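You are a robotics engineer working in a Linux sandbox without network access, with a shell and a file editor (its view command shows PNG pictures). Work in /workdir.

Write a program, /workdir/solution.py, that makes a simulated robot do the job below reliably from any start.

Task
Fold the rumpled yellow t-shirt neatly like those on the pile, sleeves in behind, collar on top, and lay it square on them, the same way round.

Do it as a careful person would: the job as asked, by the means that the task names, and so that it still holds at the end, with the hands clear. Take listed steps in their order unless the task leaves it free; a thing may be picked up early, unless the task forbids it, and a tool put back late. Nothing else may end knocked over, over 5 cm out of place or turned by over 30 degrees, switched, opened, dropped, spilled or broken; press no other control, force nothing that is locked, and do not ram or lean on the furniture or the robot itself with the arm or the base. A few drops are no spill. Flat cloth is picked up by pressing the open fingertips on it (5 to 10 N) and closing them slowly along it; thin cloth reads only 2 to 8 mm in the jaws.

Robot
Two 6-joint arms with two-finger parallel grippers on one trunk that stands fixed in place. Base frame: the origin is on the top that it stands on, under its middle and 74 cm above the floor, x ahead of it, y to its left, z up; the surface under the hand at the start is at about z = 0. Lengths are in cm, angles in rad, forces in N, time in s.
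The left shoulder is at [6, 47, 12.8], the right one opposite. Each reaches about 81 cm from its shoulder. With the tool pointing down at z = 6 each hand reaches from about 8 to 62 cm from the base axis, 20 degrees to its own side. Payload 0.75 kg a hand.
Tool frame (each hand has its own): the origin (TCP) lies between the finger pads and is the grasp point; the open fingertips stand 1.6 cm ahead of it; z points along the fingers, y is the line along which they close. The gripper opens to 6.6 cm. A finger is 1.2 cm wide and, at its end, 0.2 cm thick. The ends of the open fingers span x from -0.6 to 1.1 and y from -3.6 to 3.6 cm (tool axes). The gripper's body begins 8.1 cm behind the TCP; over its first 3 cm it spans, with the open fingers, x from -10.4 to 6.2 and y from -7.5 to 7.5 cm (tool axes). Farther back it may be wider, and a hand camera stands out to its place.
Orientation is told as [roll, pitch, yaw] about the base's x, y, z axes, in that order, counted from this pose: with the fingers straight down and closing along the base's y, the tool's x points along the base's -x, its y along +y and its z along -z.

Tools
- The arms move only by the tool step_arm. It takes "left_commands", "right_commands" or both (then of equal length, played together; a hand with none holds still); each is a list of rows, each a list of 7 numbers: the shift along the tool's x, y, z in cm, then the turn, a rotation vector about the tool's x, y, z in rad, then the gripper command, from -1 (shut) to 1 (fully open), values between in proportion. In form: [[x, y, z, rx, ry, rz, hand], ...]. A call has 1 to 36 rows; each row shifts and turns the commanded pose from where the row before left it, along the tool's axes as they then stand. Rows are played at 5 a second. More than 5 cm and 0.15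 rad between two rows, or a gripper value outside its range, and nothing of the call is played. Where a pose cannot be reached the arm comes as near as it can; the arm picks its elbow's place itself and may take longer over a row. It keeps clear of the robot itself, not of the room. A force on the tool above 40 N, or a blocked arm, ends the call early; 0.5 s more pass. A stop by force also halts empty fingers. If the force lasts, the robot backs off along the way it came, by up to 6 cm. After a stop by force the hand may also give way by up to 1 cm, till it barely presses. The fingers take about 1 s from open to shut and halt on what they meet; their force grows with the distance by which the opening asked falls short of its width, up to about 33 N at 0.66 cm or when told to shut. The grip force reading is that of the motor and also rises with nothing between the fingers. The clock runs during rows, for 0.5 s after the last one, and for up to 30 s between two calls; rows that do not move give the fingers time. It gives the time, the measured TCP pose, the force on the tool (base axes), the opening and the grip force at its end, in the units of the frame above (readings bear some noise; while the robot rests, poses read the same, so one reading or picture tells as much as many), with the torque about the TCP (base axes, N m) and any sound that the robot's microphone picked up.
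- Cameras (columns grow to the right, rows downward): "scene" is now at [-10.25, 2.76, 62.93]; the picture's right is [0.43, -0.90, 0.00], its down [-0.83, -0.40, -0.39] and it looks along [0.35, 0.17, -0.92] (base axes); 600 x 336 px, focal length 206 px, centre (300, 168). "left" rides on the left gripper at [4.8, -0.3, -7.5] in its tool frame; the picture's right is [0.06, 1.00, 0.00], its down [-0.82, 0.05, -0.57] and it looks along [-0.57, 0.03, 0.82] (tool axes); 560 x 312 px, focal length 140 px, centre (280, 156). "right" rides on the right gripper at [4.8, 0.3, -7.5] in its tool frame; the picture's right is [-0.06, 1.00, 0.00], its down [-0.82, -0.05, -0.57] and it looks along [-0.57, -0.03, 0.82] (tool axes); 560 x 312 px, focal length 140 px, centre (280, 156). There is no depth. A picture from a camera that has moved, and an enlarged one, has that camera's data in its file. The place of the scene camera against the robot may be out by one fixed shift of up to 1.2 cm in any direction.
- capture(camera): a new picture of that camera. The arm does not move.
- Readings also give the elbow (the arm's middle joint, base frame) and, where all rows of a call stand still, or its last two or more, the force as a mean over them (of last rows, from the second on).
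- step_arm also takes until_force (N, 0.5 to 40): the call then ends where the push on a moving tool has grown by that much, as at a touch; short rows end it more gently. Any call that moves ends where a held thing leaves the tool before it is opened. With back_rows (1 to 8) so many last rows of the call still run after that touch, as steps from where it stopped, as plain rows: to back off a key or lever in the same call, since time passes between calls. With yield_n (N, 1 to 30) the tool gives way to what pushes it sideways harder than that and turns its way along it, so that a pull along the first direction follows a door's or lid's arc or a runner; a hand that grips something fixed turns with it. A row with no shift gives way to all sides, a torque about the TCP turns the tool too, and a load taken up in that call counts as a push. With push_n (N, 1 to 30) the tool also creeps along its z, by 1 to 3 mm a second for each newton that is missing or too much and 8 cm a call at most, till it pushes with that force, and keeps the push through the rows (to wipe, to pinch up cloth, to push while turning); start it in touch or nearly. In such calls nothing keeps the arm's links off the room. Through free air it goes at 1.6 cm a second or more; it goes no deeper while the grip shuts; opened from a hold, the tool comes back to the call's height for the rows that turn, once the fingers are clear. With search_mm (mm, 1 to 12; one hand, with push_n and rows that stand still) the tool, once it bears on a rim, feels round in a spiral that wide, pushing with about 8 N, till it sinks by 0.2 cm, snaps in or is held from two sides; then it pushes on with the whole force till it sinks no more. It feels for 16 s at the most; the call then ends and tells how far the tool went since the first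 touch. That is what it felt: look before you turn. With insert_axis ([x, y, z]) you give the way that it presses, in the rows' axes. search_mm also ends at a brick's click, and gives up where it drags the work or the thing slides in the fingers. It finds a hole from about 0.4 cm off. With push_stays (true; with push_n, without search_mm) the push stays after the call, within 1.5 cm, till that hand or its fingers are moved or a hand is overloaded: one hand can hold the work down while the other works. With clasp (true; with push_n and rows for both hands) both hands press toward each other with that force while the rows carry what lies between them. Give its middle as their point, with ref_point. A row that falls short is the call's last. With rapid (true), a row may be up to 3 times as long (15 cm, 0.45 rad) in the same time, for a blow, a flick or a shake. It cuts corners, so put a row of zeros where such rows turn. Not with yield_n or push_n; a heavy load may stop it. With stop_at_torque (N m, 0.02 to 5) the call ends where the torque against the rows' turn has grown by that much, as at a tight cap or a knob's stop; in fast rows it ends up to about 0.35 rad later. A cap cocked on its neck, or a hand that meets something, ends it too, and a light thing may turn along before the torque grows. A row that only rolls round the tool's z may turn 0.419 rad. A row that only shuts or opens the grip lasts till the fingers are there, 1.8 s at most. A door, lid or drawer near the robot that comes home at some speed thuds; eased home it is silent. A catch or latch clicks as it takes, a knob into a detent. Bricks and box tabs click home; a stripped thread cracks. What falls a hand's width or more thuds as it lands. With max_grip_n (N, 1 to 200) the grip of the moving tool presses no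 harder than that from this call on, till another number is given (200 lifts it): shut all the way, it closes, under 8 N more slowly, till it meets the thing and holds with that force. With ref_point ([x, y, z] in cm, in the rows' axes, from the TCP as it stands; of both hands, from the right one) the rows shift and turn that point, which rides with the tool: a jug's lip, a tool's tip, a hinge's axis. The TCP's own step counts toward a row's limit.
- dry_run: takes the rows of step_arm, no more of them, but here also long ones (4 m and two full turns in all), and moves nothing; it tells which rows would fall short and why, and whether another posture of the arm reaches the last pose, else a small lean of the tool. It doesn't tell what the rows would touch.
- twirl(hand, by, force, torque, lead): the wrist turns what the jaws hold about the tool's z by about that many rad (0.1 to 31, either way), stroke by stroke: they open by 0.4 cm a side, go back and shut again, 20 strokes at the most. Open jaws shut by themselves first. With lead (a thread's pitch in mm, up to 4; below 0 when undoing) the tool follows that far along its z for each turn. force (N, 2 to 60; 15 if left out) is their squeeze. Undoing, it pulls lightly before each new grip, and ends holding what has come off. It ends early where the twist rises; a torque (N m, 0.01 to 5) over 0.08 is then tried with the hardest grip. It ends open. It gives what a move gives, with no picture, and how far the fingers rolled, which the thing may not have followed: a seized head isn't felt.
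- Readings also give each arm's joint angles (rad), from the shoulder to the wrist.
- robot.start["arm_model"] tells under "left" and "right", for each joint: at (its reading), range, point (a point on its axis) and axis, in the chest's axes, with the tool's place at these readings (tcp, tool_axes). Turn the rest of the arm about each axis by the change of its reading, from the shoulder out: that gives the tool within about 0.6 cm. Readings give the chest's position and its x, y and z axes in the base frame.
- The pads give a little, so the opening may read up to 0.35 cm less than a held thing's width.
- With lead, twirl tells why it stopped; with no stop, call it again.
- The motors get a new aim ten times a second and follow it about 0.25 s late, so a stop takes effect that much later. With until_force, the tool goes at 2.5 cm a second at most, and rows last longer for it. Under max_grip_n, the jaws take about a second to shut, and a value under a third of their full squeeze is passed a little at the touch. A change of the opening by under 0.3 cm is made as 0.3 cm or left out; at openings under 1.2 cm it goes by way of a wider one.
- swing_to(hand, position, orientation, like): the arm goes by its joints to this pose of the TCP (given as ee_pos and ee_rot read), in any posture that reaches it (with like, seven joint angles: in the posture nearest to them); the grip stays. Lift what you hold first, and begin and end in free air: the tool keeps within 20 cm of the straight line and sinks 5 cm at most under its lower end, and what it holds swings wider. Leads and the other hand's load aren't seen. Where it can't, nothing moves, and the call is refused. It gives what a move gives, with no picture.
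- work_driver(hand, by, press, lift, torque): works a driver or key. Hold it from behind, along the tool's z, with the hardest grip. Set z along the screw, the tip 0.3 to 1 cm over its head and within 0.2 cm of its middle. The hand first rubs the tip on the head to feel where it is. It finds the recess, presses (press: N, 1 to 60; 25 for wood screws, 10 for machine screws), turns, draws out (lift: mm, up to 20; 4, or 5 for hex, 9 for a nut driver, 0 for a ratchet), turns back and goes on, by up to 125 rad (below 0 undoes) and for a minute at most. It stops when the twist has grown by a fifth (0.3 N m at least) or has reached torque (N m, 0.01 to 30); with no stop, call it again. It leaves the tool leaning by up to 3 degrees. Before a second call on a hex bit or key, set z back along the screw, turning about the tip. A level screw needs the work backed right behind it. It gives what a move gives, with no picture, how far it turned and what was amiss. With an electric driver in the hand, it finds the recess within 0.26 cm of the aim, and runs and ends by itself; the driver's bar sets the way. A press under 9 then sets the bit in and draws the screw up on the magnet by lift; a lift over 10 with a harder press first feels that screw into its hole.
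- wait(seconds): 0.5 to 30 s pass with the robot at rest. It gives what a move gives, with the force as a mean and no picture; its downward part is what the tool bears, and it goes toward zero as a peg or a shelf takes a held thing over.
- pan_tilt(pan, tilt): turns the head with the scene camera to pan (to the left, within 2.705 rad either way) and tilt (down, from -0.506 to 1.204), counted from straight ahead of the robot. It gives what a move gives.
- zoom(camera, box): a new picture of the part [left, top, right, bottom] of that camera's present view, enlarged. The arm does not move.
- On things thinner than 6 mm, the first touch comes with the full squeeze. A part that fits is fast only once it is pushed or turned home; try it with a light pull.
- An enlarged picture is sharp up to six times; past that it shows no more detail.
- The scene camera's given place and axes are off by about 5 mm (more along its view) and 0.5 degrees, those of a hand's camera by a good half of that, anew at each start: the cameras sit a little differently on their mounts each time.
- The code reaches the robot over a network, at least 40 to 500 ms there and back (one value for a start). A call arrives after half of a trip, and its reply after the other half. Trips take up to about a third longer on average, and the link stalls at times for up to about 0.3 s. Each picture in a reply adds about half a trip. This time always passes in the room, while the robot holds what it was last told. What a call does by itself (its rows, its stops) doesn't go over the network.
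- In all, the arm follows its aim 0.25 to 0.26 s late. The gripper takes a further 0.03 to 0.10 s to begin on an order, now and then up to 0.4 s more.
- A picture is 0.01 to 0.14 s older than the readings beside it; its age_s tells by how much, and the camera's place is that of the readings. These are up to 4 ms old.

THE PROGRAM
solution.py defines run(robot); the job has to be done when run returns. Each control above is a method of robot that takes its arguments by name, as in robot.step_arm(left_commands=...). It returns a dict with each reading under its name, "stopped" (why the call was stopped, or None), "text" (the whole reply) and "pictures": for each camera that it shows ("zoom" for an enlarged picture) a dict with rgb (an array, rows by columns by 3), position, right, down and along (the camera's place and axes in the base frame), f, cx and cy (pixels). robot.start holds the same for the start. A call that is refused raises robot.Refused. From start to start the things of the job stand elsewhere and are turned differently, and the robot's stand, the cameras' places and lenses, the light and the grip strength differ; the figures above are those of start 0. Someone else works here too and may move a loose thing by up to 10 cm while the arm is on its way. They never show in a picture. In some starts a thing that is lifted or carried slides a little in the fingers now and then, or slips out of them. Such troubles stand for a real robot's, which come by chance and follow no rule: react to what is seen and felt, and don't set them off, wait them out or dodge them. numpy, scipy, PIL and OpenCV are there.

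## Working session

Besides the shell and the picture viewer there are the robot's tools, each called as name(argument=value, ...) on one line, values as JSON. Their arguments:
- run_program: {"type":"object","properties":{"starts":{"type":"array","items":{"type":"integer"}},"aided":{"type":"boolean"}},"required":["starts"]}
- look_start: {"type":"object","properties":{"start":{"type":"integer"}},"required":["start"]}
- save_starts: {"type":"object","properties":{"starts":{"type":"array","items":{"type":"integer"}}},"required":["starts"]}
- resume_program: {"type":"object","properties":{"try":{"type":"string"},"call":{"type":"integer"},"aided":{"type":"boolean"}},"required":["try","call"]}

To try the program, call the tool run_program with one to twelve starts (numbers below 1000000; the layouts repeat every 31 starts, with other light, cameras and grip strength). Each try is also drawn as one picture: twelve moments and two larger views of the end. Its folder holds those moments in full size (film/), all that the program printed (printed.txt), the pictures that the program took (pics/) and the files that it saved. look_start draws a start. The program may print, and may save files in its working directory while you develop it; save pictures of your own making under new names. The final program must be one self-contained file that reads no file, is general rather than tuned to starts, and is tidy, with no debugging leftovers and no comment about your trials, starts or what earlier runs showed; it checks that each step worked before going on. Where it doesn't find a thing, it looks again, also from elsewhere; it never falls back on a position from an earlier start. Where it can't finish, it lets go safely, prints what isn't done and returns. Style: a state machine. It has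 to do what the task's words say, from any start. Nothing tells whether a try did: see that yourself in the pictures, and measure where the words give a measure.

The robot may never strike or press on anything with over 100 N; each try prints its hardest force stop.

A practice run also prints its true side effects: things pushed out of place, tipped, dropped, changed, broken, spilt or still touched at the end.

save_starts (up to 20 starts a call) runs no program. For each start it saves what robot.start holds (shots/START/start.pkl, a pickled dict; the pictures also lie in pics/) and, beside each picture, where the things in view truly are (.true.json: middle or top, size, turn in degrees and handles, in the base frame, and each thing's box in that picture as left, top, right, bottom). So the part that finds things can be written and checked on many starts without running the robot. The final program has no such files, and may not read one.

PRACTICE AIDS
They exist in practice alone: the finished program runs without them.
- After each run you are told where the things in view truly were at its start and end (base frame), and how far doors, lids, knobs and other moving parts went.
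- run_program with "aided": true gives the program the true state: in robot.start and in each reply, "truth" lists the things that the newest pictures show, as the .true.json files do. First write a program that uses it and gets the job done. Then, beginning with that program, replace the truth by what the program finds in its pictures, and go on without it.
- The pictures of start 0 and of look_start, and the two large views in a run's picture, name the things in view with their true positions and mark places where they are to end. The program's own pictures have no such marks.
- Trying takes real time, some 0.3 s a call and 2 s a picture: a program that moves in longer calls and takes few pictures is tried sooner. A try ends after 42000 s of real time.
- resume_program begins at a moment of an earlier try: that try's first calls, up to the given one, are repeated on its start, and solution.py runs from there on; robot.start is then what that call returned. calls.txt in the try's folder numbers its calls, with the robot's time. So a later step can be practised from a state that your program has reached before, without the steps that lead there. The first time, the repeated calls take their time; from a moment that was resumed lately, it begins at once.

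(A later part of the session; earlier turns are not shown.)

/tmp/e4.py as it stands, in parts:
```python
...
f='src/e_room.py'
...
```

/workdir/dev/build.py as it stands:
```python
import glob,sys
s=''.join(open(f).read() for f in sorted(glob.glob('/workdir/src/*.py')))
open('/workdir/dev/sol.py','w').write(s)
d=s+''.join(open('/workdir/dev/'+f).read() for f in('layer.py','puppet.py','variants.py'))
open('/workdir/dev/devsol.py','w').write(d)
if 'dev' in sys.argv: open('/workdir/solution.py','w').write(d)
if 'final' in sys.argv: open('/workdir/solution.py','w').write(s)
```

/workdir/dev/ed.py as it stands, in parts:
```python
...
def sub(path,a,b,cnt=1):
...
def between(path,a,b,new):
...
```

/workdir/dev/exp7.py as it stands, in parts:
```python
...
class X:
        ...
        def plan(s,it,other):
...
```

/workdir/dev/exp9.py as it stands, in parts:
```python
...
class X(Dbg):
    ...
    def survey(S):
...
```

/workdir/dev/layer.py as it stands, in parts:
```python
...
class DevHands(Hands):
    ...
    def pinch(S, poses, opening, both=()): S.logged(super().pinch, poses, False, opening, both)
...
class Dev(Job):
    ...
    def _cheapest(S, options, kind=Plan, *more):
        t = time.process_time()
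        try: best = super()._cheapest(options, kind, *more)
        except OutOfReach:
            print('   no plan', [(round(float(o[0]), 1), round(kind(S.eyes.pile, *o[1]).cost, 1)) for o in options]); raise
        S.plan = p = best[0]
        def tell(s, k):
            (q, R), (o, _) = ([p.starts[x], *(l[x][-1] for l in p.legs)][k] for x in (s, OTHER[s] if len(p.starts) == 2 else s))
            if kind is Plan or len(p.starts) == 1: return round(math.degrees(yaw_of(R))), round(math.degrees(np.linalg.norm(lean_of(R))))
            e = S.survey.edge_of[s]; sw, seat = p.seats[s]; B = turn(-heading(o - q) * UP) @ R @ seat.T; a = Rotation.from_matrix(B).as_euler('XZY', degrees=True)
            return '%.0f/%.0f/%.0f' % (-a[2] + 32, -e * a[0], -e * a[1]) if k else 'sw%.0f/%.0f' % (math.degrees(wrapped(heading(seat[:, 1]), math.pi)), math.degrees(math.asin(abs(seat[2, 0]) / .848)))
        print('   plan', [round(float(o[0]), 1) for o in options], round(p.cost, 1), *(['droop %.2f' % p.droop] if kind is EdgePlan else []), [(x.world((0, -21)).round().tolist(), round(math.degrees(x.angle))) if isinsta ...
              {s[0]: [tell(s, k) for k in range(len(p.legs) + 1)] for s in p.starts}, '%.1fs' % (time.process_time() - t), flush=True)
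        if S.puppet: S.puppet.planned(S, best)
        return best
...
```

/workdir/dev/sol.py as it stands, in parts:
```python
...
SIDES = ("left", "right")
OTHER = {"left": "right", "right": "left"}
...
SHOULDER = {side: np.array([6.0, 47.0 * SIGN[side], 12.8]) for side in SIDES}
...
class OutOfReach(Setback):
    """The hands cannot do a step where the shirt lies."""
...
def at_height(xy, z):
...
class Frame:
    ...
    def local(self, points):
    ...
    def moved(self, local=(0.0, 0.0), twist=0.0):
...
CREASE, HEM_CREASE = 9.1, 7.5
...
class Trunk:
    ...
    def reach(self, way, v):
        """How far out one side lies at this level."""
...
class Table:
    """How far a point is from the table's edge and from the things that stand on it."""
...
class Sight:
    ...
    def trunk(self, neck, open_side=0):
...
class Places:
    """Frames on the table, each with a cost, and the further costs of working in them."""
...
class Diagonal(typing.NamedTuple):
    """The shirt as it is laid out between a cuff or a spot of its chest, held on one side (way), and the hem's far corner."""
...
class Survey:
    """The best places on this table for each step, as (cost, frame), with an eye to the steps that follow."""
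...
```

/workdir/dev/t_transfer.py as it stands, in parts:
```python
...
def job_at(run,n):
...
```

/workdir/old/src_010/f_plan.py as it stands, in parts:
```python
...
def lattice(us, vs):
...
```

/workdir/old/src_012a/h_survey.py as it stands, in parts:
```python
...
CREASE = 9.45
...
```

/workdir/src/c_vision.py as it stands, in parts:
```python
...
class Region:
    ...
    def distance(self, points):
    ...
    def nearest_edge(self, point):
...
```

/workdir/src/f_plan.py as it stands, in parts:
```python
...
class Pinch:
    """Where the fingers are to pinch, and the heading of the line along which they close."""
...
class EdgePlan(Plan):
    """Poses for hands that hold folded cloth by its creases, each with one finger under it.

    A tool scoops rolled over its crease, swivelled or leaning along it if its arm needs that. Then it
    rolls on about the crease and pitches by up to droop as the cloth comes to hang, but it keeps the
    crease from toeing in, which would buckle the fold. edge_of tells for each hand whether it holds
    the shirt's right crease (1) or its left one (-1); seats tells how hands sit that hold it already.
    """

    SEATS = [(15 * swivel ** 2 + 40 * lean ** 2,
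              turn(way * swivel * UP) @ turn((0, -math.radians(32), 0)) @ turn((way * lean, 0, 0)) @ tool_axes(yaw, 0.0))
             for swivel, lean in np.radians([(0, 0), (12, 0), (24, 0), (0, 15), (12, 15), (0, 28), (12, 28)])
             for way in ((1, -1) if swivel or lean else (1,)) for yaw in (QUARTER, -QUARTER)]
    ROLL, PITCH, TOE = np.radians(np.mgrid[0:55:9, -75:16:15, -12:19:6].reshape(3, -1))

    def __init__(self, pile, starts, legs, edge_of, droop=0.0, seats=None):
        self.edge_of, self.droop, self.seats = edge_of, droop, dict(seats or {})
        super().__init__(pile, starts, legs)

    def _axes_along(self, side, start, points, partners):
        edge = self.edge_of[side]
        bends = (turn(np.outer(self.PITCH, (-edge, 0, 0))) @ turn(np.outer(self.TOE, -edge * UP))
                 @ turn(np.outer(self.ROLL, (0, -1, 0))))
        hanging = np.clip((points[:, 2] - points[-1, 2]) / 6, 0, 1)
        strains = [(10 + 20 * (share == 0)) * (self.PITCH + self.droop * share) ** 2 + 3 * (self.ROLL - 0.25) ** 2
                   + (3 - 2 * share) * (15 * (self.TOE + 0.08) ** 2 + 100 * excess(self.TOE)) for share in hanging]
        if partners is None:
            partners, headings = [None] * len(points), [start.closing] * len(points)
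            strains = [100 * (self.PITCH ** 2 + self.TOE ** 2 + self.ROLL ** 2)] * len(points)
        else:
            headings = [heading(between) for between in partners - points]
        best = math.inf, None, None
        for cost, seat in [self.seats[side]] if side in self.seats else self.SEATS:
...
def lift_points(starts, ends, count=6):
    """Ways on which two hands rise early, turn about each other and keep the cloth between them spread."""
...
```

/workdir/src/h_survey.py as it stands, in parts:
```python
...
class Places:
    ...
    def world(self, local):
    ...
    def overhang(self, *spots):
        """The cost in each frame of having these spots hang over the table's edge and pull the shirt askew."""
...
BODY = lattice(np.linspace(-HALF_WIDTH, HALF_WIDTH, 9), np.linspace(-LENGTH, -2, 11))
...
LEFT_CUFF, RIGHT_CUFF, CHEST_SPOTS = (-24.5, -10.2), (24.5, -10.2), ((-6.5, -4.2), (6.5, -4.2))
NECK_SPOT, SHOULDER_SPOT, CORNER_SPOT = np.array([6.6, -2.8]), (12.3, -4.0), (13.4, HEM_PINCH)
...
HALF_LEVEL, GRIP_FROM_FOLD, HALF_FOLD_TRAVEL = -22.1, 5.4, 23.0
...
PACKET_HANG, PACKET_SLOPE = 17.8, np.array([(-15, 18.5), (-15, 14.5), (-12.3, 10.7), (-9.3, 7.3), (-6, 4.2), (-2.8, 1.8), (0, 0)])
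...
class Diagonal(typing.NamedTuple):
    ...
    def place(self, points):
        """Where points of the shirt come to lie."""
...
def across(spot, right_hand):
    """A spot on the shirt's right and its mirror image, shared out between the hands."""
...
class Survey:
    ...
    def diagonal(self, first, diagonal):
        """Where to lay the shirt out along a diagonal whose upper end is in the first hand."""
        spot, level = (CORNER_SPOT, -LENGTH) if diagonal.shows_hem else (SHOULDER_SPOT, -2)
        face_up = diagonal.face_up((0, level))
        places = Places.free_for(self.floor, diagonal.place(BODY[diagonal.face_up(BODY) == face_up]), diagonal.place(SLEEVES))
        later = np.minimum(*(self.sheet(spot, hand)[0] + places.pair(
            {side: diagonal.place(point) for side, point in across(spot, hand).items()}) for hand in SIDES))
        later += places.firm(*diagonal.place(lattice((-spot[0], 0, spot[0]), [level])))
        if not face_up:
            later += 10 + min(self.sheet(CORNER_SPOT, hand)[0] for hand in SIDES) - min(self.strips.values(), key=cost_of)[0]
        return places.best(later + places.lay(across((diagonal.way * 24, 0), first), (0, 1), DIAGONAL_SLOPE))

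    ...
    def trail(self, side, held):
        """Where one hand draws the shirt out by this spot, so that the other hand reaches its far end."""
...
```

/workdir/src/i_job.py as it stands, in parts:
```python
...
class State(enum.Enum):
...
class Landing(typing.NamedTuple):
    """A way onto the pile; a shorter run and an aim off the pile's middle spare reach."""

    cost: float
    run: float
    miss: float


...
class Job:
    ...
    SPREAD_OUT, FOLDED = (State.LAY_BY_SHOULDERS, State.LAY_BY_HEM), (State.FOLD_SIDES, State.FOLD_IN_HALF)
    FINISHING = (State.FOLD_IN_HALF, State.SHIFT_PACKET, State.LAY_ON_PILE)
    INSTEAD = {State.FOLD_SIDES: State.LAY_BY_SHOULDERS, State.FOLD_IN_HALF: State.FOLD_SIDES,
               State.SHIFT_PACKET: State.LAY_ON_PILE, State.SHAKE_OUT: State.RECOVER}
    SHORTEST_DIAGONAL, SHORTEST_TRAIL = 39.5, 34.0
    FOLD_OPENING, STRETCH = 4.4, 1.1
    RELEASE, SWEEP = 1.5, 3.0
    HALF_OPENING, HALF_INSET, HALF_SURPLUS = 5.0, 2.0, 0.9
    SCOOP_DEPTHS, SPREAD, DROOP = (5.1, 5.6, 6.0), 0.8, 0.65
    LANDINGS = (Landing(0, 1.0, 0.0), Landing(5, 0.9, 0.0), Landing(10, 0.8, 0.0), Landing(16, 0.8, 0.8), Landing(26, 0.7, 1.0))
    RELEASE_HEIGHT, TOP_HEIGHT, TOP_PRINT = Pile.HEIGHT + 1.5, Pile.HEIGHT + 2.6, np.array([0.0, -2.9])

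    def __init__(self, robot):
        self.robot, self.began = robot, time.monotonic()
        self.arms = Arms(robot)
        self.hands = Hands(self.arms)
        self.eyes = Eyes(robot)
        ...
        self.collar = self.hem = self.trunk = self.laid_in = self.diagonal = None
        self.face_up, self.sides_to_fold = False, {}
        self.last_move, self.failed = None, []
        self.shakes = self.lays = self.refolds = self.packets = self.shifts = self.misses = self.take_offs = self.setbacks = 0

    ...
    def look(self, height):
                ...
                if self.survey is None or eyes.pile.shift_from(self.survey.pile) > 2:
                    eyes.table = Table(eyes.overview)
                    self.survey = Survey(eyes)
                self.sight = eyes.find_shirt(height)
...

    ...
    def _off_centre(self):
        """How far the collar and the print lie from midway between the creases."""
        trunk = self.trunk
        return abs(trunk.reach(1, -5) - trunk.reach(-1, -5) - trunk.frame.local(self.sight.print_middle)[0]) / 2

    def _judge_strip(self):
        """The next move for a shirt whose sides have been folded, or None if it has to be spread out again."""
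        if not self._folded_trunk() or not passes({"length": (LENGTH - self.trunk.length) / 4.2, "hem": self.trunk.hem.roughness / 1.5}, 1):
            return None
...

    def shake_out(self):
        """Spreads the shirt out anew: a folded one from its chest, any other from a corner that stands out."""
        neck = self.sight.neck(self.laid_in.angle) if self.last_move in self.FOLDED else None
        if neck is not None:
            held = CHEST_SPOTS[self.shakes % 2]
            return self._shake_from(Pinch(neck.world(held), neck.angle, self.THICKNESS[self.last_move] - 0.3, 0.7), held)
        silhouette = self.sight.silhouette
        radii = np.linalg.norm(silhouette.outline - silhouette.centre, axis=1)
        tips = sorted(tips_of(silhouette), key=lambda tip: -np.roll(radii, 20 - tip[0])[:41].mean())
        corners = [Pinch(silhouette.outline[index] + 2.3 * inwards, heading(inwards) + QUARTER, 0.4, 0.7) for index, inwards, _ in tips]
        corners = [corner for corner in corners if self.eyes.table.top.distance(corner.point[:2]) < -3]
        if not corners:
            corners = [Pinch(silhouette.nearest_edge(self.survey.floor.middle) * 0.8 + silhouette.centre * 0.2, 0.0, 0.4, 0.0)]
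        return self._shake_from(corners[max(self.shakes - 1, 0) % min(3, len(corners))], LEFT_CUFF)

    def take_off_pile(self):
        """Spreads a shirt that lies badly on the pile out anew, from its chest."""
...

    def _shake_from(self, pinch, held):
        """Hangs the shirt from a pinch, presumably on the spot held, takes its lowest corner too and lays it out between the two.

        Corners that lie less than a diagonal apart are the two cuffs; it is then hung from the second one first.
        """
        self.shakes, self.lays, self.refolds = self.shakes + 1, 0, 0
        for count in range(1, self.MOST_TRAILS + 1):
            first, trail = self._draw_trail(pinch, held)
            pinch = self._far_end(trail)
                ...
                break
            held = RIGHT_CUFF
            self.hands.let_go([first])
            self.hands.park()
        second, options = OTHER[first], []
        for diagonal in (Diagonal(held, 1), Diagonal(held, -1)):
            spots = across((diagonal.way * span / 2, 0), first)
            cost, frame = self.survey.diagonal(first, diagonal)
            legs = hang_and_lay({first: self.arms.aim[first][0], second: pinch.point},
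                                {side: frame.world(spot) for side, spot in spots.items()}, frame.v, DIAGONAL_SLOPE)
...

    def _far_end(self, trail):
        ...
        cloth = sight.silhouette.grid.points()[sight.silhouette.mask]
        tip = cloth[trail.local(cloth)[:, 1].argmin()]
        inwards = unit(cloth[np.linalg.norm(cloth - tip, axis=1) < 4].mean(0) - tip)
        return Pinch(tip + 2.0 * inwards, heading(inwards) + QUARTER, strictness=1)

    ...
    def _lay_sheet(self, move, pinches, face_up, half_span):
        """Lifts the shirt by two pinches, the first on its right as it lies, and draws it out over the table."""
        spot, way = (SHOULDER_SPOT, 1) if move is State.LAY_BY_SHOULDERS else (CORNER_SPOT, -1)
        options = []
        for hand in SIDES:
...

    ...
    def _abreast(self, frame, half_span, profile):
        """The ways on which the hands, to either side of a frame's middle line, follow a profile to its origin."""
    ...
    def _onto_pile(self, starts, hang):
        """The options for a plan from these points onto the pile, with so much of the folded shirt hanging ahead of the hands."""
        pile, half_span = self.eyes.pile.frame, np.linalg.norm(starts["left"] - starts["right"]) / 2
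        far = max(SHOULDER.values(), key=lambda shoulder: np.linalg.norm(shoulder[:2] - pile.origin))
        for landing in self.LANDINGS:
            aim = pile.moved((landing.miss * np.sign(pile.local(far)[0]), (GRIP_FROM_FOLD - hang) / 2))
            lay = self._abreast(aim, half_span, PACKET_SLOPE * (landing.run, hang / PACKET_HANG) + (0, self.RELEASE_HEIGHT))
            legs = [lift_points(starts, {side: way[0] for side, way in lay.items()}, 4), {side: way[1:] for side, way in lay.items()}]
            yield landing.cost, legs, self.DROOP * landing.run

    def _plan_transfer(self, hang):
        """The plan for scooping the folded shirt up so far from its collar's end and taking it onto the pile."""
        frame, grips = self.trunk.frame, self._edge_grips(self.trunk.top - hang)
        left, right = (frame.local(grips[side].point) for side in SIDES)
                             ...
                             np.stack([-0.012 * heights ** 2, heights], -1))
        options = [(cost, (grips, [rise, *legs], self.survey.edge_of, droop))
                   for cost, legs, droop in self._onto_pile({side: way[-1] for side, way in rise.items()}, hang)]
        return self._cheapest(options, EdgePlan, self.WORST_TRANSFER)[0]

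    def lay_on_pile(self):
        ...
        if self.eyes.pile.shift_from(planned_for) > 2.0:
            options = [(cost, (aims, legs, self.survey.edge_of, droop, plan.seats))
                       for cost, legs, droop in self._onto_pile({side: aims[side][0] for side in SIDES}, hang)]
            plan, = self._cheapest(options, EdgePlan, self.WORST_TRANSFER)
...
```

```bash
cd /workdir && cat > /tmp/e37.py <<'EOF'
import sys; sys.path.insert(0,'/workdir/dev')
from ed import *
J='/workdir/src/i_job.py'; H='/workdir/src/h_survey.py'; F='/workdir/src/f_plan.py'
sub(J,'''    """A way onto the pile; a shorter run and an aim off the pile's middle spare reach."""

    cost: float
    run: float
''','''    """A way onto the pile; a swerve while the shirt hangs beyond it and an aim off its middle spare reach."""

    cost: float
    swerve: float
''')
sub(J,'''    SCOOP_DEPTHS, SPREAD, DROOP = (5.1, 5.6, 6.0), 0.8, 0.65
    LANDINGS = (Landing(0, 1.0, 0.0), Landing(5, 0.9, 0.0), Landing(10, 0.8, 0.0), Landing(16, 0.8, 0.8), Landing(26, 0.7, 1.0))
''','''    SCOOP_DEPTHS, SPREAD = (5.1, 5.6, 6.0), 0.8
    LANDINGS = (Landing(0, 0.0, 0.0), Landing(7, 2.5, 0.0), Landing(14, 4.5, 0.3), Landing(22, 5.5, 0.7), Landing(40, 7.0, 1.0))
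    SWERVE_SHARES = np.array([1, 1, 0.55, 0.15, 0, 0, 0])
''')
between(J,'''        far = max(SHOULDER.values(), key=lambda shoulder''','''    def _plan_transfer''','''        far = max(SHOULDER.values(), key=lambda shoulder: np.linalg.norm(shoulder[:2] - pile.origin))
        aside = at_height(np.sign(pile.local(far)[0]) * pile.u, 0.0)
        straight = self._abreast(pile.moved((0, (GRIP_FROM_FOLD - hang) / 2)), half_span,
                                 PACKET_SLOPE * (1, hang / PACKET_HANG) + (0, self.RELEASE_HEIGHT))
        for landing in self.LANDINGS:
            lay = {side: way + np.outer(landing.miss + landing.swerve * self.SWERVE_SHARES, aside) for side, way in straight.items()}
            lift = lift_points(starts, {side: way[0] for side, way in lay.items()}, 4)
            yield landing.cost, [lift, {side: way[1:] for side, way in lay.items()}]

''')
sub(J,'''        options = [(cost, (grips, [rise, *legs], self.survey.edge_of, droop))
                   for cost, legs, droop in self._onto_pile(''','''        options = [(cost, (grips, [rise, *legs], self.survey.edge_of))
                   for cost, legs in self._onto_pile(''')
sub(J,'''            options = [(cost, (aims, legs, self.survey.edge_of, droop, plan.seats))
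                       for cost, legs, droop in self._onto_pile(''','''            options = [(cost, (aims, legs, self.survey.edge_of, plan.seats))
                       for cost, legs in self._onto_pile(''')
sub(F,'''    rolls on about the crease and pitches by up to droop as''','''    rolls on about the crease and pitches by up to DROOP as''')
sub(F,'''-12:19:6].reshape(3, -1))

    def __init__(self, pile, starts, legs, edge_of, droop=0.0, seats=None):
        self.edge_of, self.droop, self.seats = edge_of, droop, dict(seats or {})''','''-12:19:6].reshape(3, -1))
    DROOP = 0.65

    def __init__(self, pile, starts, legs, edge_of, seats=None):
        self.edge_of, self.seats = edge_of, dict(seats or {})''')
sub(F,'self.droop * share','self.DROOP * share')
sub('/workdir/dev/layer.py',"*(['droop %.2f' % p.droop] if kind is EdgePlan else []), ","")
# the table is measured once
sub(J,'''                    eyes.table = Table(eyes.overview)
''','''                    eyes.table = eyes.table or Table(eyes.overview)
''')
# creases are judged from midway between neck and print
sub(J,'''        trunk = self.trunk
        creases = {way: max(abs(trunk.reach(way, -5) - CREASE) / 2.1, abs(trunk.reach(way, -40) - HEM_CREASE) / 3.0,
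                            trunk.sides[way].bulge / 1.7) for way in (1, -1)}
''','''        trunk = self.trunk
        middle = trunk.frame.local(self.sight.print_middle)[0] / 2
        creases = {way: max(abs(trunk.reach(way, -5) - way * middle - CREASE) / 2.1,
                            abs(trunk.reach(way, -40) - way * middle - HEM_CREASE) / 3.0,
                            trunk.sides[way].bulge / 1.7) for way in (1, -1)}
''')
# nothing is pinched or let go beyond the table's edge
sub(J,'''        spot, way = (SHOULDER_SPOT, 1) if move is State.LAY_BY_SHOULDERS else (CORNER_SPOT, -1)
''','''        if max(self.eyes.table.top.distance(pinch.point[:2]) for pinch in pinches) > -1.5:
            raise OutOfReach("the shirt hangs over the table's edge there")
        spot, way = (SHOULDER_SPOT, 1) if move is State.LAY_BY_SHOULDERS else (CORNER_SPOT, -1)
''')
sub(J,'''        tip = cloth[trail.local(cloth)[:, 1].argmin()]
''','''        tip = cloth[(trail.local(cloth)[:, 1] + 100 * (self.eyes.table.top.distance(cloth) > -1)).argmin()]
''')
sub(H,'''        if not face_up:
            later += 10''','''        later += places.overhang(*diagonal.place(BODY), *lattice((-24, -12, 0, 12, 24), (0, 3)))
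        if not face_up:
            later += 10''')
# shaking out
between(J,'''    def shake_out(self):''','''        silhouette = self.sight.silhouette
        radii''','''    def shake_out(self):
        """Spreads the shirt out anew: a folded one from its chest, any other by turns from there and from a corner."""
        frame = self.laid_in if self.last_move in self.FOLDED else self.collar if self.chest_is_next else None
        neck = None if frame is None else self.sight.neck(frame.angle)
        if neck is not None:
            held = CHEST_SPOTS[self.shakes % 2]
            return self._shake_from(Pinch(neck.world(held), neck.angle, self.THICKNESS.get(self.last_move, 0.7) - 0.3, 0.7), held)
        corner = self._corner()
        if self.hem is not None and self.hem[0].local(corner.point)[1] < 6:
            on_right = (self.hem[0].local(corner.point)[0] > 0) == (len(self.sight.print) > 0)
            return self._shake_from(corner, LEFT_CUFF if on_right else RIGHT_CUFF, from_hem=True)
        return self._shake_from(corner, LEFT_CUFF)

    def _corner(self):
        """The pinch at a corner that stands out, another one each time, or else at any edge on the table."""
''')
sub(J,'''        if not corners:
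            corners = [Pinch(silhouette.nearest_edge(self.survey.floor.middle) * 0.8 + silhouette.centre * 0.2, 0.0, 0.4, 0.0)]
        return self._shake_from(corners[max(self.shakes - 1, 0) % min(3, len(corners))], LEFT_CUFF)
''','''        if not corners:
            return Pinch(silhouette.nearest_edge(self.survey.floor.middle) * 0.8 + silhouette.centre * 0.2, 0.0, 0.4, 0.0)
        return corners[max(self.shakes - 1, 0) % min(3, len(corners))]
''')
sub(J,'''    def _shake_from(self, pinch, held):''','''    def _shake_from(self, pinch, held, from_hem=False):''')
sub(J,'''it is then hung from the second one first.
        """
        self.shakes, self.lays, self.refolds = self.shakes + 1, 0, 0
''','''it is then hung from the second one first.
        If it hangs from its hem, the spot held is the lowest corner.
        """
        self.shakes, self.lays, self.refolds, self.chest_is_next = self.shakes + 1, 0, 0, held not in CHEST_SPOTS
''')
sub(J,'''            held = RIGHT_CUFF
''','''            held, from_hem = held if from_hem else RIGHT_CUFF, False
''')
sub(J,'''        second, options = OTHER[first], []
''','''        second, options = OTHER[first], []
        upper = second if from_hem else first
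''')
sub(J,'''            spots = across((diagonal.way * span / 2, 0), first)
            cost, frame = self.survey.diagonal(first, diagonal)
''','''            spots = across((diagonal.way * span / 2, 0), upper)
            cost, frame = self.survey.diagonal(upper, diagonal)
''')
sub(J,'''        self.face_up, self.sides_to_fold = False, {}
''','''        self.face_up, self.chest_is_next, self.sides_to_fold = False, False, {}
''')
EOF
cat dev/ed.py; python /tmp/e37.py && python dev/build.py && sed -n '/def shake_out/,/def _draw_trail/p' src/i_job.py; sed -n '/def _onto_pile/,/def check_pile/p' src/i_job.py; grep -n "class Region" -A42 src/c_vision.py
```

```text
import os
P=lambda p: os.path.join('/workdir',p)
def sub(path,a,b,cnt=1):
    s=open(P(path)).read(); assert a in s,(path,a); open(P(path),'w').write(s.replace(a,b,cnt))
def between(path,a,b,new):
    s=open(P(path)).read(); i=s.index(a); j=s.index(b,i) if b else len(s); open(P(path),'w').write(s[:i]+new+s[j:])
    def shake_out(self):
        """Spreads the shirt out anew: a folded one from its chest, any other by turns from there and from a corner."""
        frame = self.laid_in if self.last_move in self.FOLDED else self.collar if self.chest_is_next else None
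        neck = None if frame is None else self.sight.neck(frame.angle)
        if neck is not None:
            held = CHEST_SPOTS[self.shakes % 2]
            return self._shake_from(Pinch(neck.world(held), neck.angle, self.THICKNESS.get(self.last_move, 0.7) - 0.3, 0.7), held)
        corner = self._corner()
        if self.hem is not None and self.hem[0].local(corner.point)[1] < 6:
            on_right = (self.hem[0].local(corner.point)[0] > 0) == (len(self.sight.print) > 0)
            return self._shake_from(corner, LEFT_CUFF if on_right else RIGHT_CUFF, from_hem=True)
        return self._shake_from(corner, LEFT_CUFF)

    def _corner(self):
        """The pinch at a corner that stands out, another one each time, or else at any edge on the table."""
        silhouette = self.sight.silhouette
        radii = np.linalg.norm(silhouette.outline - silhouette.centre, axis=1)
        tips = sorted(tips_of(silhouette), key=lambda tip: -np.roll(radii, 20 - tip[0])[:41].mean())
        corners = [Pinch(silhouette.outline[index] + 2.3 * inwards, heading(inwards) + QUARTER, 0.4, 0.7) for index, inwards, _ in tips]
        corners = [corner for corner in corners if self.eyes.table.top.distance(corner.point[:2]) < -3]
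        if not corners:
            return Pinch(silhouette.nearest_edge(self.survey.floor.middle) * 0.8 + silhouette.centre * 0.2, 0.0, 0.4, 0.0)
        return corners[max(self.shakes - 1, 0) % min(3, len(corners))]

    def take_off_pile(self):
        """Spreads a shirt that lies badly on the pile out anew, from its chest."""
        frame, middle, held = self.eyes.pile.frame, self.sight.print_middle, CHEST_SPOTS[self.shakes % 2]
        self.take_offs += 1
        spot = (self.TOP_PRINT if middle is None else frame.local(middle)) + (0, PRINT_DEPTH - 1) + held
        return self._shake_from(Pinch(frame.world(np.clip(spot, -7, 7)), frame.angle, Pile.HEIGHT + 1.4, 0.7), held)

    def _shake_from(self, pinch, held, from_hem=False):
        """Hangs the shirt from a pinch, presumably on the spot held, takes its lowest corner too and lays it out between the two.

        Corners that lie less than a diagonal apart are the two cuffs; it is then hung from the second one first.
        If it hangs from its hem, the spot held is the lowest corner.
        """
        self.shakes, self.lays, self.refolds, self.chest_is_next = self.shakes + 1, 0, 0, held not in CHEST_SPOTS
        for count in range(1, self.MOST_TRAILS + 1):
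            first, trail = self._draw_trail(pinch, held)
            pinch = self._far_end(trail)
            span = min(np.linalg.norm(self.arms.place(first) - pinch.point) + 4, 51)
            if span > (self.SHORTEST_DIAGONAL if held == LEFT_CUFF else self.SHORTEST_TRAIL) or count == self.MOST_TRAILS:
                break
            held, from_hem = held if from_hem else RIGHT_CUFF, False
            self.hands.let_go([first])
            self.hands.park()
        second, options = OTHER[first], []
        upper = second if from_hem else first
        for diagonal in (Diagonal(held, 1), Diagonal(held, -1)):
            spots = across((diagonal.way * span / 2, 0), upper)
            cost, frame = self.survey.diagonal(upper, diagonal)
            legs = hang_and_lay({first: self.arms.aim[first][0], second: pinch.point},
                                {side: frame.world(spot) for side, spot in spots.items()}, frame.v, DIAGONAL_SLOPE)
            options.append((cost, ({first: self.arms.aim[first], second: pinch}, legs, 0.3), frame, diagonal))
        plan, self.laid_in, self.diagonal = self._cheapest(options)
        self.hands.pinch({second: plan.starts[second]}, 3.2)
        self.hands.carry(plan.legs[0], 4.0, rest=3)
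        self.hands.carry(plan.legs[1], 3.5)
        self.hands.let_go(SIDES)
        return State.ASSESS

    def _far_end(self, trail):
        """The pinch at the far end of the trailing shirt."""
        self.eyes.capture()
        sight = self.eyes.find_shirt()
        if sight is None:
            raise Setback("the trailing shirt does not show")
        cloth = sight.silhouette.grid.points()[sight.silhouette.mask]
        tip = cloth[(trail.local(cloth)[:, 1] + 100 * (self.eyes.table.top.distance(cloth) > -1)).argmin()]
        inwards = unit(cloth[np.linalg.norm(cloth - tip, axis=1) < 4].mean(0) - tip)
        return Pinch(tip + 2.0 * inwards, heading(inwards) + QUARTER, strictness=1)

    def _draw_trail(self, pinch, held):
    def _onto_pile(self, starts, hang):
        """The options for a plan from these points onto the pile, with so much of the folded shirt hanging ahead of the hands."""
        pile, half_span = self.eyes.pile.frame, np.linalg.norm(starts["left"] - starts["right"]) / 2
        far = max(SHOULDER.values(), key=lambda shoulder: np.linalg.norm(shoulder[:2] - pile.origin))
        aside = at_height(np.sign(pile.local(far)[0]) * pile.u, 0.0)
        straight = self._abreast(pile.moved((0, (GRIP_FROM_FOLD - hang) / 2)), half_span,
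                                 PACKET_SLOPE * (1, hang / PACKET_HANG) + (0, self.RELEASE_HEIGHT))
        for landing in self.LANDINGS:
            lay = {side: way + np.outer(landing.miss + landing.swerve * self.SWERVE_SHARES, aside) for side, way in straight.items()}
            lift = lift_points(starts, {side: way[0] for side, way in lay.items()}, 4)
            yield landing.cost, [lift, {side: way[1:] for side, way in lay.items()}]

    def _plan_transfer(self, hang):
        """The plan for scooping the folded shirt up so far from its collar's end and taking it onto the pile."""
        frame, grips = self.trunk.frame, self._edge_grips(self.trunk.top - hang)
        left, right = (frame.local(grips[side].point) for side in SIDES)
        heights = np.linspace(4, hang + self.RELEASE_HEIGHT - 1.3, 3)
        rise = self._abreast(frame.moved((left + right) / 2), abs(left[0] - right[0]) / 2 + self.SPREAD,
                             np.stack([-0.012 * heights ** 2, heights], -1))
        options = [(cost, (grips, [rise, *legs], self.survey.edge_of))
                   for cost, legs in self._onto_pile({side: way[-1] for side, way in rise.items()}, hang)]
        return self._cheapest(options, EdgePlan, self.WORST_TRANSFER)[0]

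    def lay_on_pile(self):
        """Lifts the folded shirt by its creases near the fold and lays it on the pile, collar first."""
        hang = min(self.trunk.top + self.trunk.length - GRIP_FROM_FOLD, PACKET_HANG + 1.5)
        plan = self._plan_transfer(hang)
        for count, side in enumerate(SIDES, 1):
            if not self.hands.scoop(side, *plan.starts[side]):
                self.misses += 1
                self.hands.slide_out(SIDES[:count])
                return State.ASSESS
        self.last_move = State.LAY_ON_PILE
        self.hands.carry(plan.legs[0], 3.0, rest=2)
        planned_for, aims = self.eyes.pile, self.arms.aim
        self.eyes.capture()
        self.eyes.find_pile(0.35)
        if self.eyes.pile.shift_from(planned_for) > 2.0:
            options = [(cost, (aims, legs, self.survey.edge_of, plan.seats))
                       for cost, legs in self._onto_pile({side: aims[side][0] for side in SIDES}, hang)]
            plan, = self._cheapest(options, EdgePlan, self.WORST_TRANSFER)
        else:
            self.eyes.pile = planned_for
        self.hands.carry(plan.legs[-2], 2.6, rest=3)
        self.hands.land(plan.legs[-1], 2.6)
        self.hands.slide_out(SIDES)
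        return State.CHECK_PILE

    def check_pile(self):
65:class Region:
66-    """A patch of a plane, with its outline and the signed distance from it (negative inside)."""
67-
68-    def __init__(self, grid, mask):
69-        self.grid, self.mask = grid, mask
70-        inside = mask.astype(np.uint8)
71-        outer = cv2.distanceTransform(1 - inside, cv2.DIST_L2, cv2.DIST_MASK_PRECISE)
72-        inner = cv2.distanceTransform(inside, cv2.DIST_L2, cv2.DIST_MASK_PRECISE)
73-        self.field = cv2.GaussianBlur(np.where(mask, 0.5 - inner, outer - 0.5) / grid.per_cm, (0, 0), 0.8)
74-        contour = max(cv2.findContours(inside, cv2.RETR_EXTERNAL, cv2.CHAIN_APPROX_NONE)[0], key=len)
75-        self.outline = resampled(grid.points(contour[:, 0, ::-1]), 0.25)
76-        self.area = mask.sum() / grid.per_cm ** 2
77-        self.centre = grid.points(np.argwhere(mask).mean(0))
78-
79-    def distance(self, points):
80-        cells = self.grid.cells(points)
81-        held = np.clip(cells, 0, np.array(self.grid.shape) - 1.001)
82-        whole = held.astype(int)
83-        i, j = whole[..., 0], whole[..., 1]
84-        a, b = held[..., 0] - i, held[..., 1] - j
85-        field = self.field
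86-        return ((field[i, j] * (1 - b) + field[i, j + 1] * b) * (1 - a)
87-                + (field[i + 1, j] * (1 - b) + field[i + 1, j + 1] * b) * a
88-                + np.abs(cells - held).sum(-1) / self.grid.per_cm)
89-
90-    def normals(self, step):
91-        """The outward directions along the outline, across chords of so many points to either side."""
92-        normals = unit(np.roll(self.outline, -step, 0) - np.roll(self.outline, step, 0))[:, ::-1] * (-1, 1)
93-        return normals * np.sign(np.median(self.distance(self.outline + normals)))
94-
95-    def nearest_edge(self, point):
96-        return self.outline[np.linalg.norm(self.outline - point, axis=1).argmin()]
97-
98-
99-def resampled(polygon, spacing):
100-    """Evenly spaced points round a closed polygon."""
101-    closed = np.vstack([polygon, polygon[:1]])
102-    along = np.concatenate([[0], np.cumsum(np.linalg.norm(np.diff(closed, axis=0), axis=1))])
103-    marks = np.linspace(0, along[-1], max(3, round(along[-1] / spacing)), endpoint=False)
104-    return np.stack([np.interp(marks, along, closed[:, k]) for k in (0, 1)], -1)
105-
106-
107-def yellow(rgb):
```

```bash
cd /workdir && cat > /tmp/t_diag.py <<'EOF'
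import sys; sys.path.insert(0,'/workdir/dev')
from t_transfer import *
import sol
for s in sys.argv[1].split(','):
    run=glob.glob('/workdir/runs/03[4-9]_start'+s)[0]; n=int(open(run+'/states.txt').readline().split()[0]); j=job_at(run,n); S=j.survey; S._flat
    out=[]
    for hand,D in itertools.product(SIDES,(Diagonal(LEFT_CUFF,1),Diagonal(LEFT_CUFF,-1),Diagonal(CHEST_SPOTS[0],1),Diagonal(CHEST_SPOTS[1],-1))):
        new=Survey.diagonal.__wrapped__(S,hand,D); f=Places.overhang; Places.overhang=lambda *a:0.0
        old=Survey.diagonal.__wrapped__(S,hand,D); Places.overhang=f
        t=lambda r:'%.0f(%.0f,%.0f,%.0f)'%(r[0],*r[1].origin,math.degrees(r[1].angle))
        out.append(hand[0]+('c' if D.shows_hem else 'L')+'%+d '%D.way+(t(old) if t(old)==t(new) else t(old)+'->'+t(new)))
    print(s,'L%d'%(int(s)%31),' '.join(out),flush=True)
EOF
(python /tmp/t_diag.py 394,376,384,375,373,356 > /tmp/a.txt 2>&1 & python /tmp/t_diag.py 390,382,349,347,367,370 > /tmp/b.txt 2>&1; wait); cat /tmp/a.txt /tmp/b.txt
(python dev/t_far.py 388:102 389:84 > /tmp/a.txt 2>&1 & python dev/t_far.py 392:99 385:84 384:104 > /tmp/b.txt 2>&1; wait); grep -v '^     r' /tmp/a.txt /tmp/b.txt -h
```

```text
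394 L22 lL+1 6(23,13,158) lL-1 18(51,5,-22)->19(49,5,-22) lc+1 15(22,18,165) lc-1 16(51,7,-22)->16(46,16,-30) rL+1 3(46,15,-30) rL-1 15(21,21,158) rc+1 19(48,15,30)->19(43,18,38) rc-1 17(32,-18,-165)
376 L4 lL+1 11(19,17,158) lL-1 23(51,5,-22) lc+1 18(24,22,165) lc-1 19(46,14,-30) rL+1 6(46,15,-30) rL-1 18(21,27,158) rc+1 24(62,2,15)->24(55,11,22) rc-1 24(36,-14,-165)
384 L12 lL+1 6(6,3,-165) lL-1 16(51,5,-22) lc+1 15(22,20,165) lc-1 15(45,11,-38) rL+1 3(46,15,-30) rL-1 15(22,19,165) rc+1 19(39,17,22) rc-1 23(4,6,-165)
375 L3 lL+1 63(13,-15,-158)->64(13,-15,-158) lL-1 95(36,-20,-30)->107(36,-15,-15) lc+1 87(16,-3,158) lc-1 88(37,-19,-22)->94(34,-18,-15) rL+1 50(39,-14,-15)->56(39,-2,0) rL-1 91(13,1,142) rc+1 90(32,-12,-7) rc-1 82(16,-14,-158)
373 L1 lL+1 90(3,-11,158) lL-1 154(35,-23,-22)->166(30,-19,-15) lc+1 148(14,-5,158) lc-1 144(35,-23,-22)->152(33,-12,-7) rL+1 86(39,-14,-15)->100(35,-6,0) rL-1 149(14,4,135) rc+1 145(32,-12,-7) rc-1 145(14,-14,-158)->146(14,-14,-158)
356 L15 lL+1 4(17,13,158) lL-1 15(61,-2,7) lc+1 15(18,13,158) lc-1 15(45,11,-38) rL+1 3(46,15,-30) rL-1 15(21,21,158) rc+1 15(61,-1,7) rc-1 16(26,-12,-158)
390 L18 lL+1 86(3,-9,158) lL-1 152(35,-23,-22)->165(29,-19,-7) lc+1 151(12,2,165) lc-1 149(36,-16,-15)->155(33,-7,0) rL+1 79(39,-17,-22)->98(35,-6,0) rL-1 141(8,0,150) rc+1 152(32,-12,-7)->153(32,-12,-7) rc-1 154(12,-12,-158)
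382 L10 lL+1 126(8,-11,150) lL-1 170(41,-13,38)->175(32,-21,-15) lc+1 145(20,-5,150)->146(18,-5,150) lc-1 138(35,-21,-22)->145(34,-20,-15) rL+1 135(39,-16,-15)->140(37,-12,-7) rL-1 184(18,2,135) rc+1 137(39,-14,38)->138(32,-16,-15) rc-1 132(16,-18,-158)
349 L8 lL+1 6(19,19,158) lL-1 18(51,5,-22)->18(49,5,-22) lc+1 15(22,18,165) lc-1 16(46,14,-30) rL+1 4(46,15,-30) rL-1 15(21,21,158) rc+1 20(34,-4,-75) rc-1 20(34,-20,-158)
347 L6 lL+1 10(21,17,158) lL-1 22(51,7,-22) lc+1 18(24,20,165) lc-1 18(45,11,-38) rL+1 6(46,15,-30) rL-1 18(21,25,158) rc+1 23(60,4,15)->24(55,9,22) rc-1 23(36,-16,-165)
367 L26 lL+1 5(26,-15,-165) lL-1 17(57,-2,7)->17(59,0,0) lc+1 16(20,19,158) lc-1 16(46,14,-30) rL+1 4(45,9,-38)->5(46,15,-30) rL-1 17(21,23,158) rc+1 17(57,-1,7) rc-1 16(28,-22,-165)
370 L29 lL+1 3(24,-21,-165) lL-1 15(55,-2,7) lc+1 14(16,13,158) lc-1 15(51,7,-22)->15(46,14,-30) rL+1 3(55,-1,7) rL-1 15(17,0,-165) rc+1 15(55,-1,7) rc-1 14(22,-16,-165)
388 pile [ 28.6 -31.9] -19.212611968084556
388 landing 0 cost 221
     l (-5,8,27 sp63.3 st1.37 d4.1) (-5,8,23 sp62.9 st1.39 d3.8) (-5,6,19 sp60.5 st1.40 d1.9) (-5,3,15 sp59.2 st1.22 d0.4) (-5,-1,12 sp58.0 st1.15 d0.0) (-5,-4,10 sp57.4 st1.11 d0.0) (-5,-7,8 sp57.4 st1.10 d0.0)
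388 landing 7 cost 123
     l (-7,8,27 sp61.5 st1.36 d2.3) (-7,8,23 sp61.1 st1.38 d2.0) (-6,6,19 sp59.6 st1.25 d0.8) (-5,3,15 sp59.0 st1.21 d0.2) (-5,-1,12 sp58.2 st1.17 d0.0) (-5,-4,10 sp57.4 st1.11 d0.0) (-5,-7,8 sp57.4 st1.10 d0.0)
388 landing 14 cost 59
     l (-10,8,27 sp60.1 st1.21 d0.9) (-10,8,23 sp59.7 st1.22 d0.6) (-8,6,19 sp59.2 st1.19 d0.1) (-6,3,15 sp59.1 st1.19 d0.0) (-5,-1,12 sp58.8 st1.18 d0.0) (-5,-4,10 sp58.6 st1.17 d0.0) (-5,-7,8 sp56.9 st1.09 d0.0)
388 landing 22 cost 46
     l (-11,8,27 sp59.7 st1.15 d0.5) (-11,8,23 sp59.6 st1.16 d0.5) (-9,6,19 sp59.2 st1.19 d0.1) (-6,3,15 sp59.0 st1.18 d0.0) (-6,-1,12 sp58.8 st1.17 d0.0) (-6,-4,10 sp58.0 st1.12 d0.0) (-6,-7,8 sp56.6 st1.07 d0.0)
388 landing 40 cost 38
     l (-13,8,27 sp59.6 st1.09 d0.4) (-13,8,23 sp59.3 st1.13 d0.1) (-10,6,19 sp59.1 st1.13 d0.0) (-7,3,15 sp58.7 st1.17 d0.0) (-6,-1,12 sp58.8 st1.19 d0.0) (-6,-4,10 sp58.0 st1.14 d0.0) (-6,-7,8 sp56.3 st1.06 d0.0)
389 pile [ 28.4 -29.3] -29.05060849017603
389 landing 0 cost 185
     l (-5,9,26 sp62.7 st1.39 d3.6) (-5,9,22 sp62.3 st1.40 d3.2) (-5,6,18 sp59.8 st1.28 d1.1) (-5,3,15 sp58.7 st1.19 d0.1) (-5,-0,12 sp58.6 st1.14 d0.0) (-5,-3,9 sp57.2 st1.06 d0.0) (-5,-6,8 sp56.9 st1.03 d0.0)
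389 landing 7 cost 126
     l (-7,9,26 sp61.6 st1.34 d2.5) (-7,9,22 sp60.8 st1.40 d1.7) (-6,6,18 sp59.0 st1.21 d0.3) (-5,3,15 sp58.9 st1.20 d0.2) (-5,-0,12 sp58.1 st1.16 d0.0) (-5,-3,9 sp56.5 st1.06 d0.0) (-5,-6,8 sp56.9 st1.03 d0.0)
389 landing 14 cost 73
     l (-10,9,26 sp60.1 st1.25 d1.0) (-10,9,22 sp59.6 st1.21 d0.5) (-8,6,18 sp58.8 st1.16 d0.0) (-6,3,15 sp59.2 st1.18 d0.1) (-5,-0,12 sp58.4 st1.13 d0.0) (-5,-3,9 sp57.0 st1.05 d0.0) (-5,-6,8 sp56.7 st1.02 d0.0)
389 landing 22 cost 60
     l (-11,9,26 sp59.7 st1.15 d0.5) (-11,9,22 sp59.2 st1.16 d0.1) (-9,6,18 sp59.0 st1.15 d0.0) (-7,3,15 sp58.9 st1.16 d0.0) (-6,-0,12 sp58.2 st1.11 d0.0) (-6,-3,9 sp56.8 st1.03 d0.0) (-6,-6,8 sp54.9 st0.98 d0.0)
389 landing 40 cost 52
     l (-13,9,26 sp59.3 st1.09 d0.1) (-13,9,22 sp59.1 st1.15 d0.0) (-10,6,18 sp59.2 st1.17 d0.1) (-7,3,15 sp58.6 st1.13 d0.0) (-6,-0,12 sp58.0 st1.10 d0.0) (-6,-3,9 sp56.6 st1.02 d0.0) (-6,-6,8 sp56.2 st1.00 d0.0)
392 pile [ 26.  -24.7] -24.67515746689622
392 landing 0 cost 39
     l (-5,9,27 sp59.6 st1.11 d0.4) (-5,9,23 sp58.6 st1.10 d0.0) (-5,6,19 sp59.0 st1.13 d0.0) (-5,3,15 sp58.9 st1.16 d0.0) (-5,-0,12 sp55.9 st1.01 d0.0) (-5,-4,10 sp55.2 st0.94 d0.0) (-5,-6,8 sp54.7 st0.91 d0.0)
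392 landing 7 cost 34
     l (-7,9,27 sp59.6 st1.06 d0.0) (-7,9,23 sp58.4 st1.04 d0.0) (-6,6,19 sp58.2 st1.08 d0.0) (-5,3,15 sp58.7 st1.14 d0.0) (-5,-0,12 sp55.9 st1.01 d0.0) (-5,-4,10 sp55.2 st0.94 d0.0) (-5,-6,8 sp54.7 st0.91 d0.0)
392 landing 14 cost 30
     l (-9,9,27 sp58.4 st0.97 d0.0) (-9,9,23 sp58.3 st1.05 d0.0) (-7,6,19 sp58.5 st1.12 d0.0) (-6,3,15 sp58.4 st1.12 d0.0) (-5,-0,12 sp55.7 st1.00 d0.0) (-5,-4,10 sp55.0 st0.93 d0.0) (-5,-6,8 sp54.5 st0.90 d0.0)
392 landing 22 cost 29
     l (-11,9,27 sp58.8 st1.01 d0.0) (-11,9,23 sp59.1 st1.11 d0.0) (-8,6,19 sp58.6 st1.09 d0.0) (-6,3,15 sp58.3 st1.08 d0.0) (-5,-0,12 sp57.5 st1.04 d0.0) (-5,-4,10 sp54.8 st0.92 d0.0) (-5,-6,8 sp54.2 st0.89 d0.0)
392 landing 40 cost 27
     l (-13,9,27 sp58.8 st1.01 d0.0) (-13,9,23 sp59.1 st1.12 d0.0) (-9,6,19 sp58.2 st1.10 d0.0) (-7,3,15 sp58.6 st1.14 d0.0) (-6,-0,12 sp57.6 st1.10 d0.0) (-6,-4,10 sp55.9 st0.96 d0.0) (-6,-6,8 sp55.5 st0.93 d0.0)
385 pile [ 28.3 -32.8] 33.67849973399267
385 landing 0 cost 35
     l (-5,9,26 sp58.2 st0.96 d0.0) (-5,9,22 sp57.3 st0.95 d0.0) (-5,6,18 sp58.5 st1.06 d0.0) (-5,3,15 sp58.4 st1.11 d0.0) (-5,0,12 sp58.8 st1.19 d0.0) (-5,-3,9 sp58.8 st1.26 d1.2) (-5,-6,8 sp59.5 st1.36 d2.9)
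385 landing 7 cost 33
     l (-7,9,26 sp58.1 st0.90 d0.0) (-7,9,22 sp56.7 st0.89 d0.0) (-6,6,18 sp57.2 st0.98 d0.0) (-5,3,15 sp58.0 st1.09 d0.0) (-5,0,12 sp58.8 st1.19 d0.0) (-5,-3,9 sp58.8 st1.26 d1.2) (-5,-6,8 sp59.5 st1.36 d2.9)
385 landing 14 cost 28
     l (-10,9,26 sp56.0 st0.78 d0.0) (-10,9,22 sp54.8 st0.78 d0.0) (-8,6,18 sp56.1 st0.91 d0.0) (-6,3,15 sp57.7 st1.06 d0.0) (-5,0,12 sp58.5 st1.17 d0.0) (-5,-3,9 sp58.7 st1.24 d1.0) (-5,-6,8 sp59.2 st1.34 d2.6)
385 landing 22 cost 24
     l (-11,9,26 sp54.7 st0.72 d0.0) (-11,9,22 sp53.5 st0.72 d0.0) (-9,6,18 sp55.2 st0.87 d0.0) (-6,3,15 sp57.2 st1.03 d0.0) (-6,0,12 sp58.4 st1.15 d0.0) (-6,-3,9 sp58.4 st1.22 d0.6) (-6,-6,8 sp59.1 st1.31 d2.1)
385 landing 40 cost 21
     l (-13,9,26 sp55.7 st0.72 d0.0) (-13,9,22 sp54.1 st0.72 d0.0) (-10,6,18 sp56.2 st0.89 d0.0) (-7,3,15 sp56.7 st1.00 d0.0) (-6,0,12 sp58.1 st1.13 d0.0) (-6,-3,9 sp58.1 st1.20 d0.3) (-6,-6,8 sp58.8 st1.29 d1.8)
384 pile [ 29.6 -25.7] -12.788366832192356
384 landing 0 cost 34
     l (-5,8,27 sp59.1 st1.06 d0.0) (-5,8,23 sp59.0 st1.08 d0.0) (-5,6,19 sp58.6 st1.08 d0.0) (-5,3,15 sp57.7 st1.04 d0.0) (-5,-1,12 sp57.0 st1.01 d0.0) (-5,-4,10 sp55.2 st0.94 d0.0) (-5,-7,8 sp55.5 st0.94 d0.0)
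384 landing 7 cost 30
     l (-8,8,27 sp58.9 st1.01 d0.0) (-8,8,23 sp58.7 st1.08 d0.0) (-7,6,19 sp58.4 st1.13 d0.0) (-6,3,15 sp58.4 st1.14 d0.0) (-5,-1,12 sp58.1 st1.13 d0.0) (-5,-4,10 sp57.4 st1.09 d0.0) (-5,-7,8 sp55.5 st0.98 d0.0)
384 landing 14 cost 25
     l (-10,8,27 sp59.4 st1.04 d0.0) (-10,8,23 sp59.2 st1.12 d0.0) (-8,6,19 sp58.6 st1.10 d0.0) (-6,3,15 sp58.9 st1.12 d0.0) (-5,-1,12 sp58.7 st1.12 d0.0) (-5,-4,10 sp57.3 st1.03 d0.0) (-5,-7,8 sp57.7 st1.04 d0.0)
384 landing 22 cost 22
     l (-11,8,27 sp58.6 st0.98 d0.0) (-11,8,23 sp58.4 st1.06 d0.0) (-9,6,19 sp59.1 st1.13 d0.0) (-7,3,15 sp58.8 st1.19 d0.0) (-6,-1,12 sp58.7 st1.19 d0.0) (-6,-4,10 sp56.9 st1.06 d0.0) (-6,-7,8 sp57.3 st1.02 d0.0)
384 landing 40 cost 21
     l (-13,8,27 sp58.5 st1.00 d0.0) (-13,8,23 sp58.6 st1.10 d0.0) (-10,6,19 sp58.4 st1.08 d0.0) (-7,3,15 sp58.4 st1.17 d0.0) (-6,-1,12 sp58.5 st1.18 d0.0) (-6,-4,10 sp56.7 st1.05 d0.0) (-6,-7,8 sp57.1 st1.01 d0.0)
```

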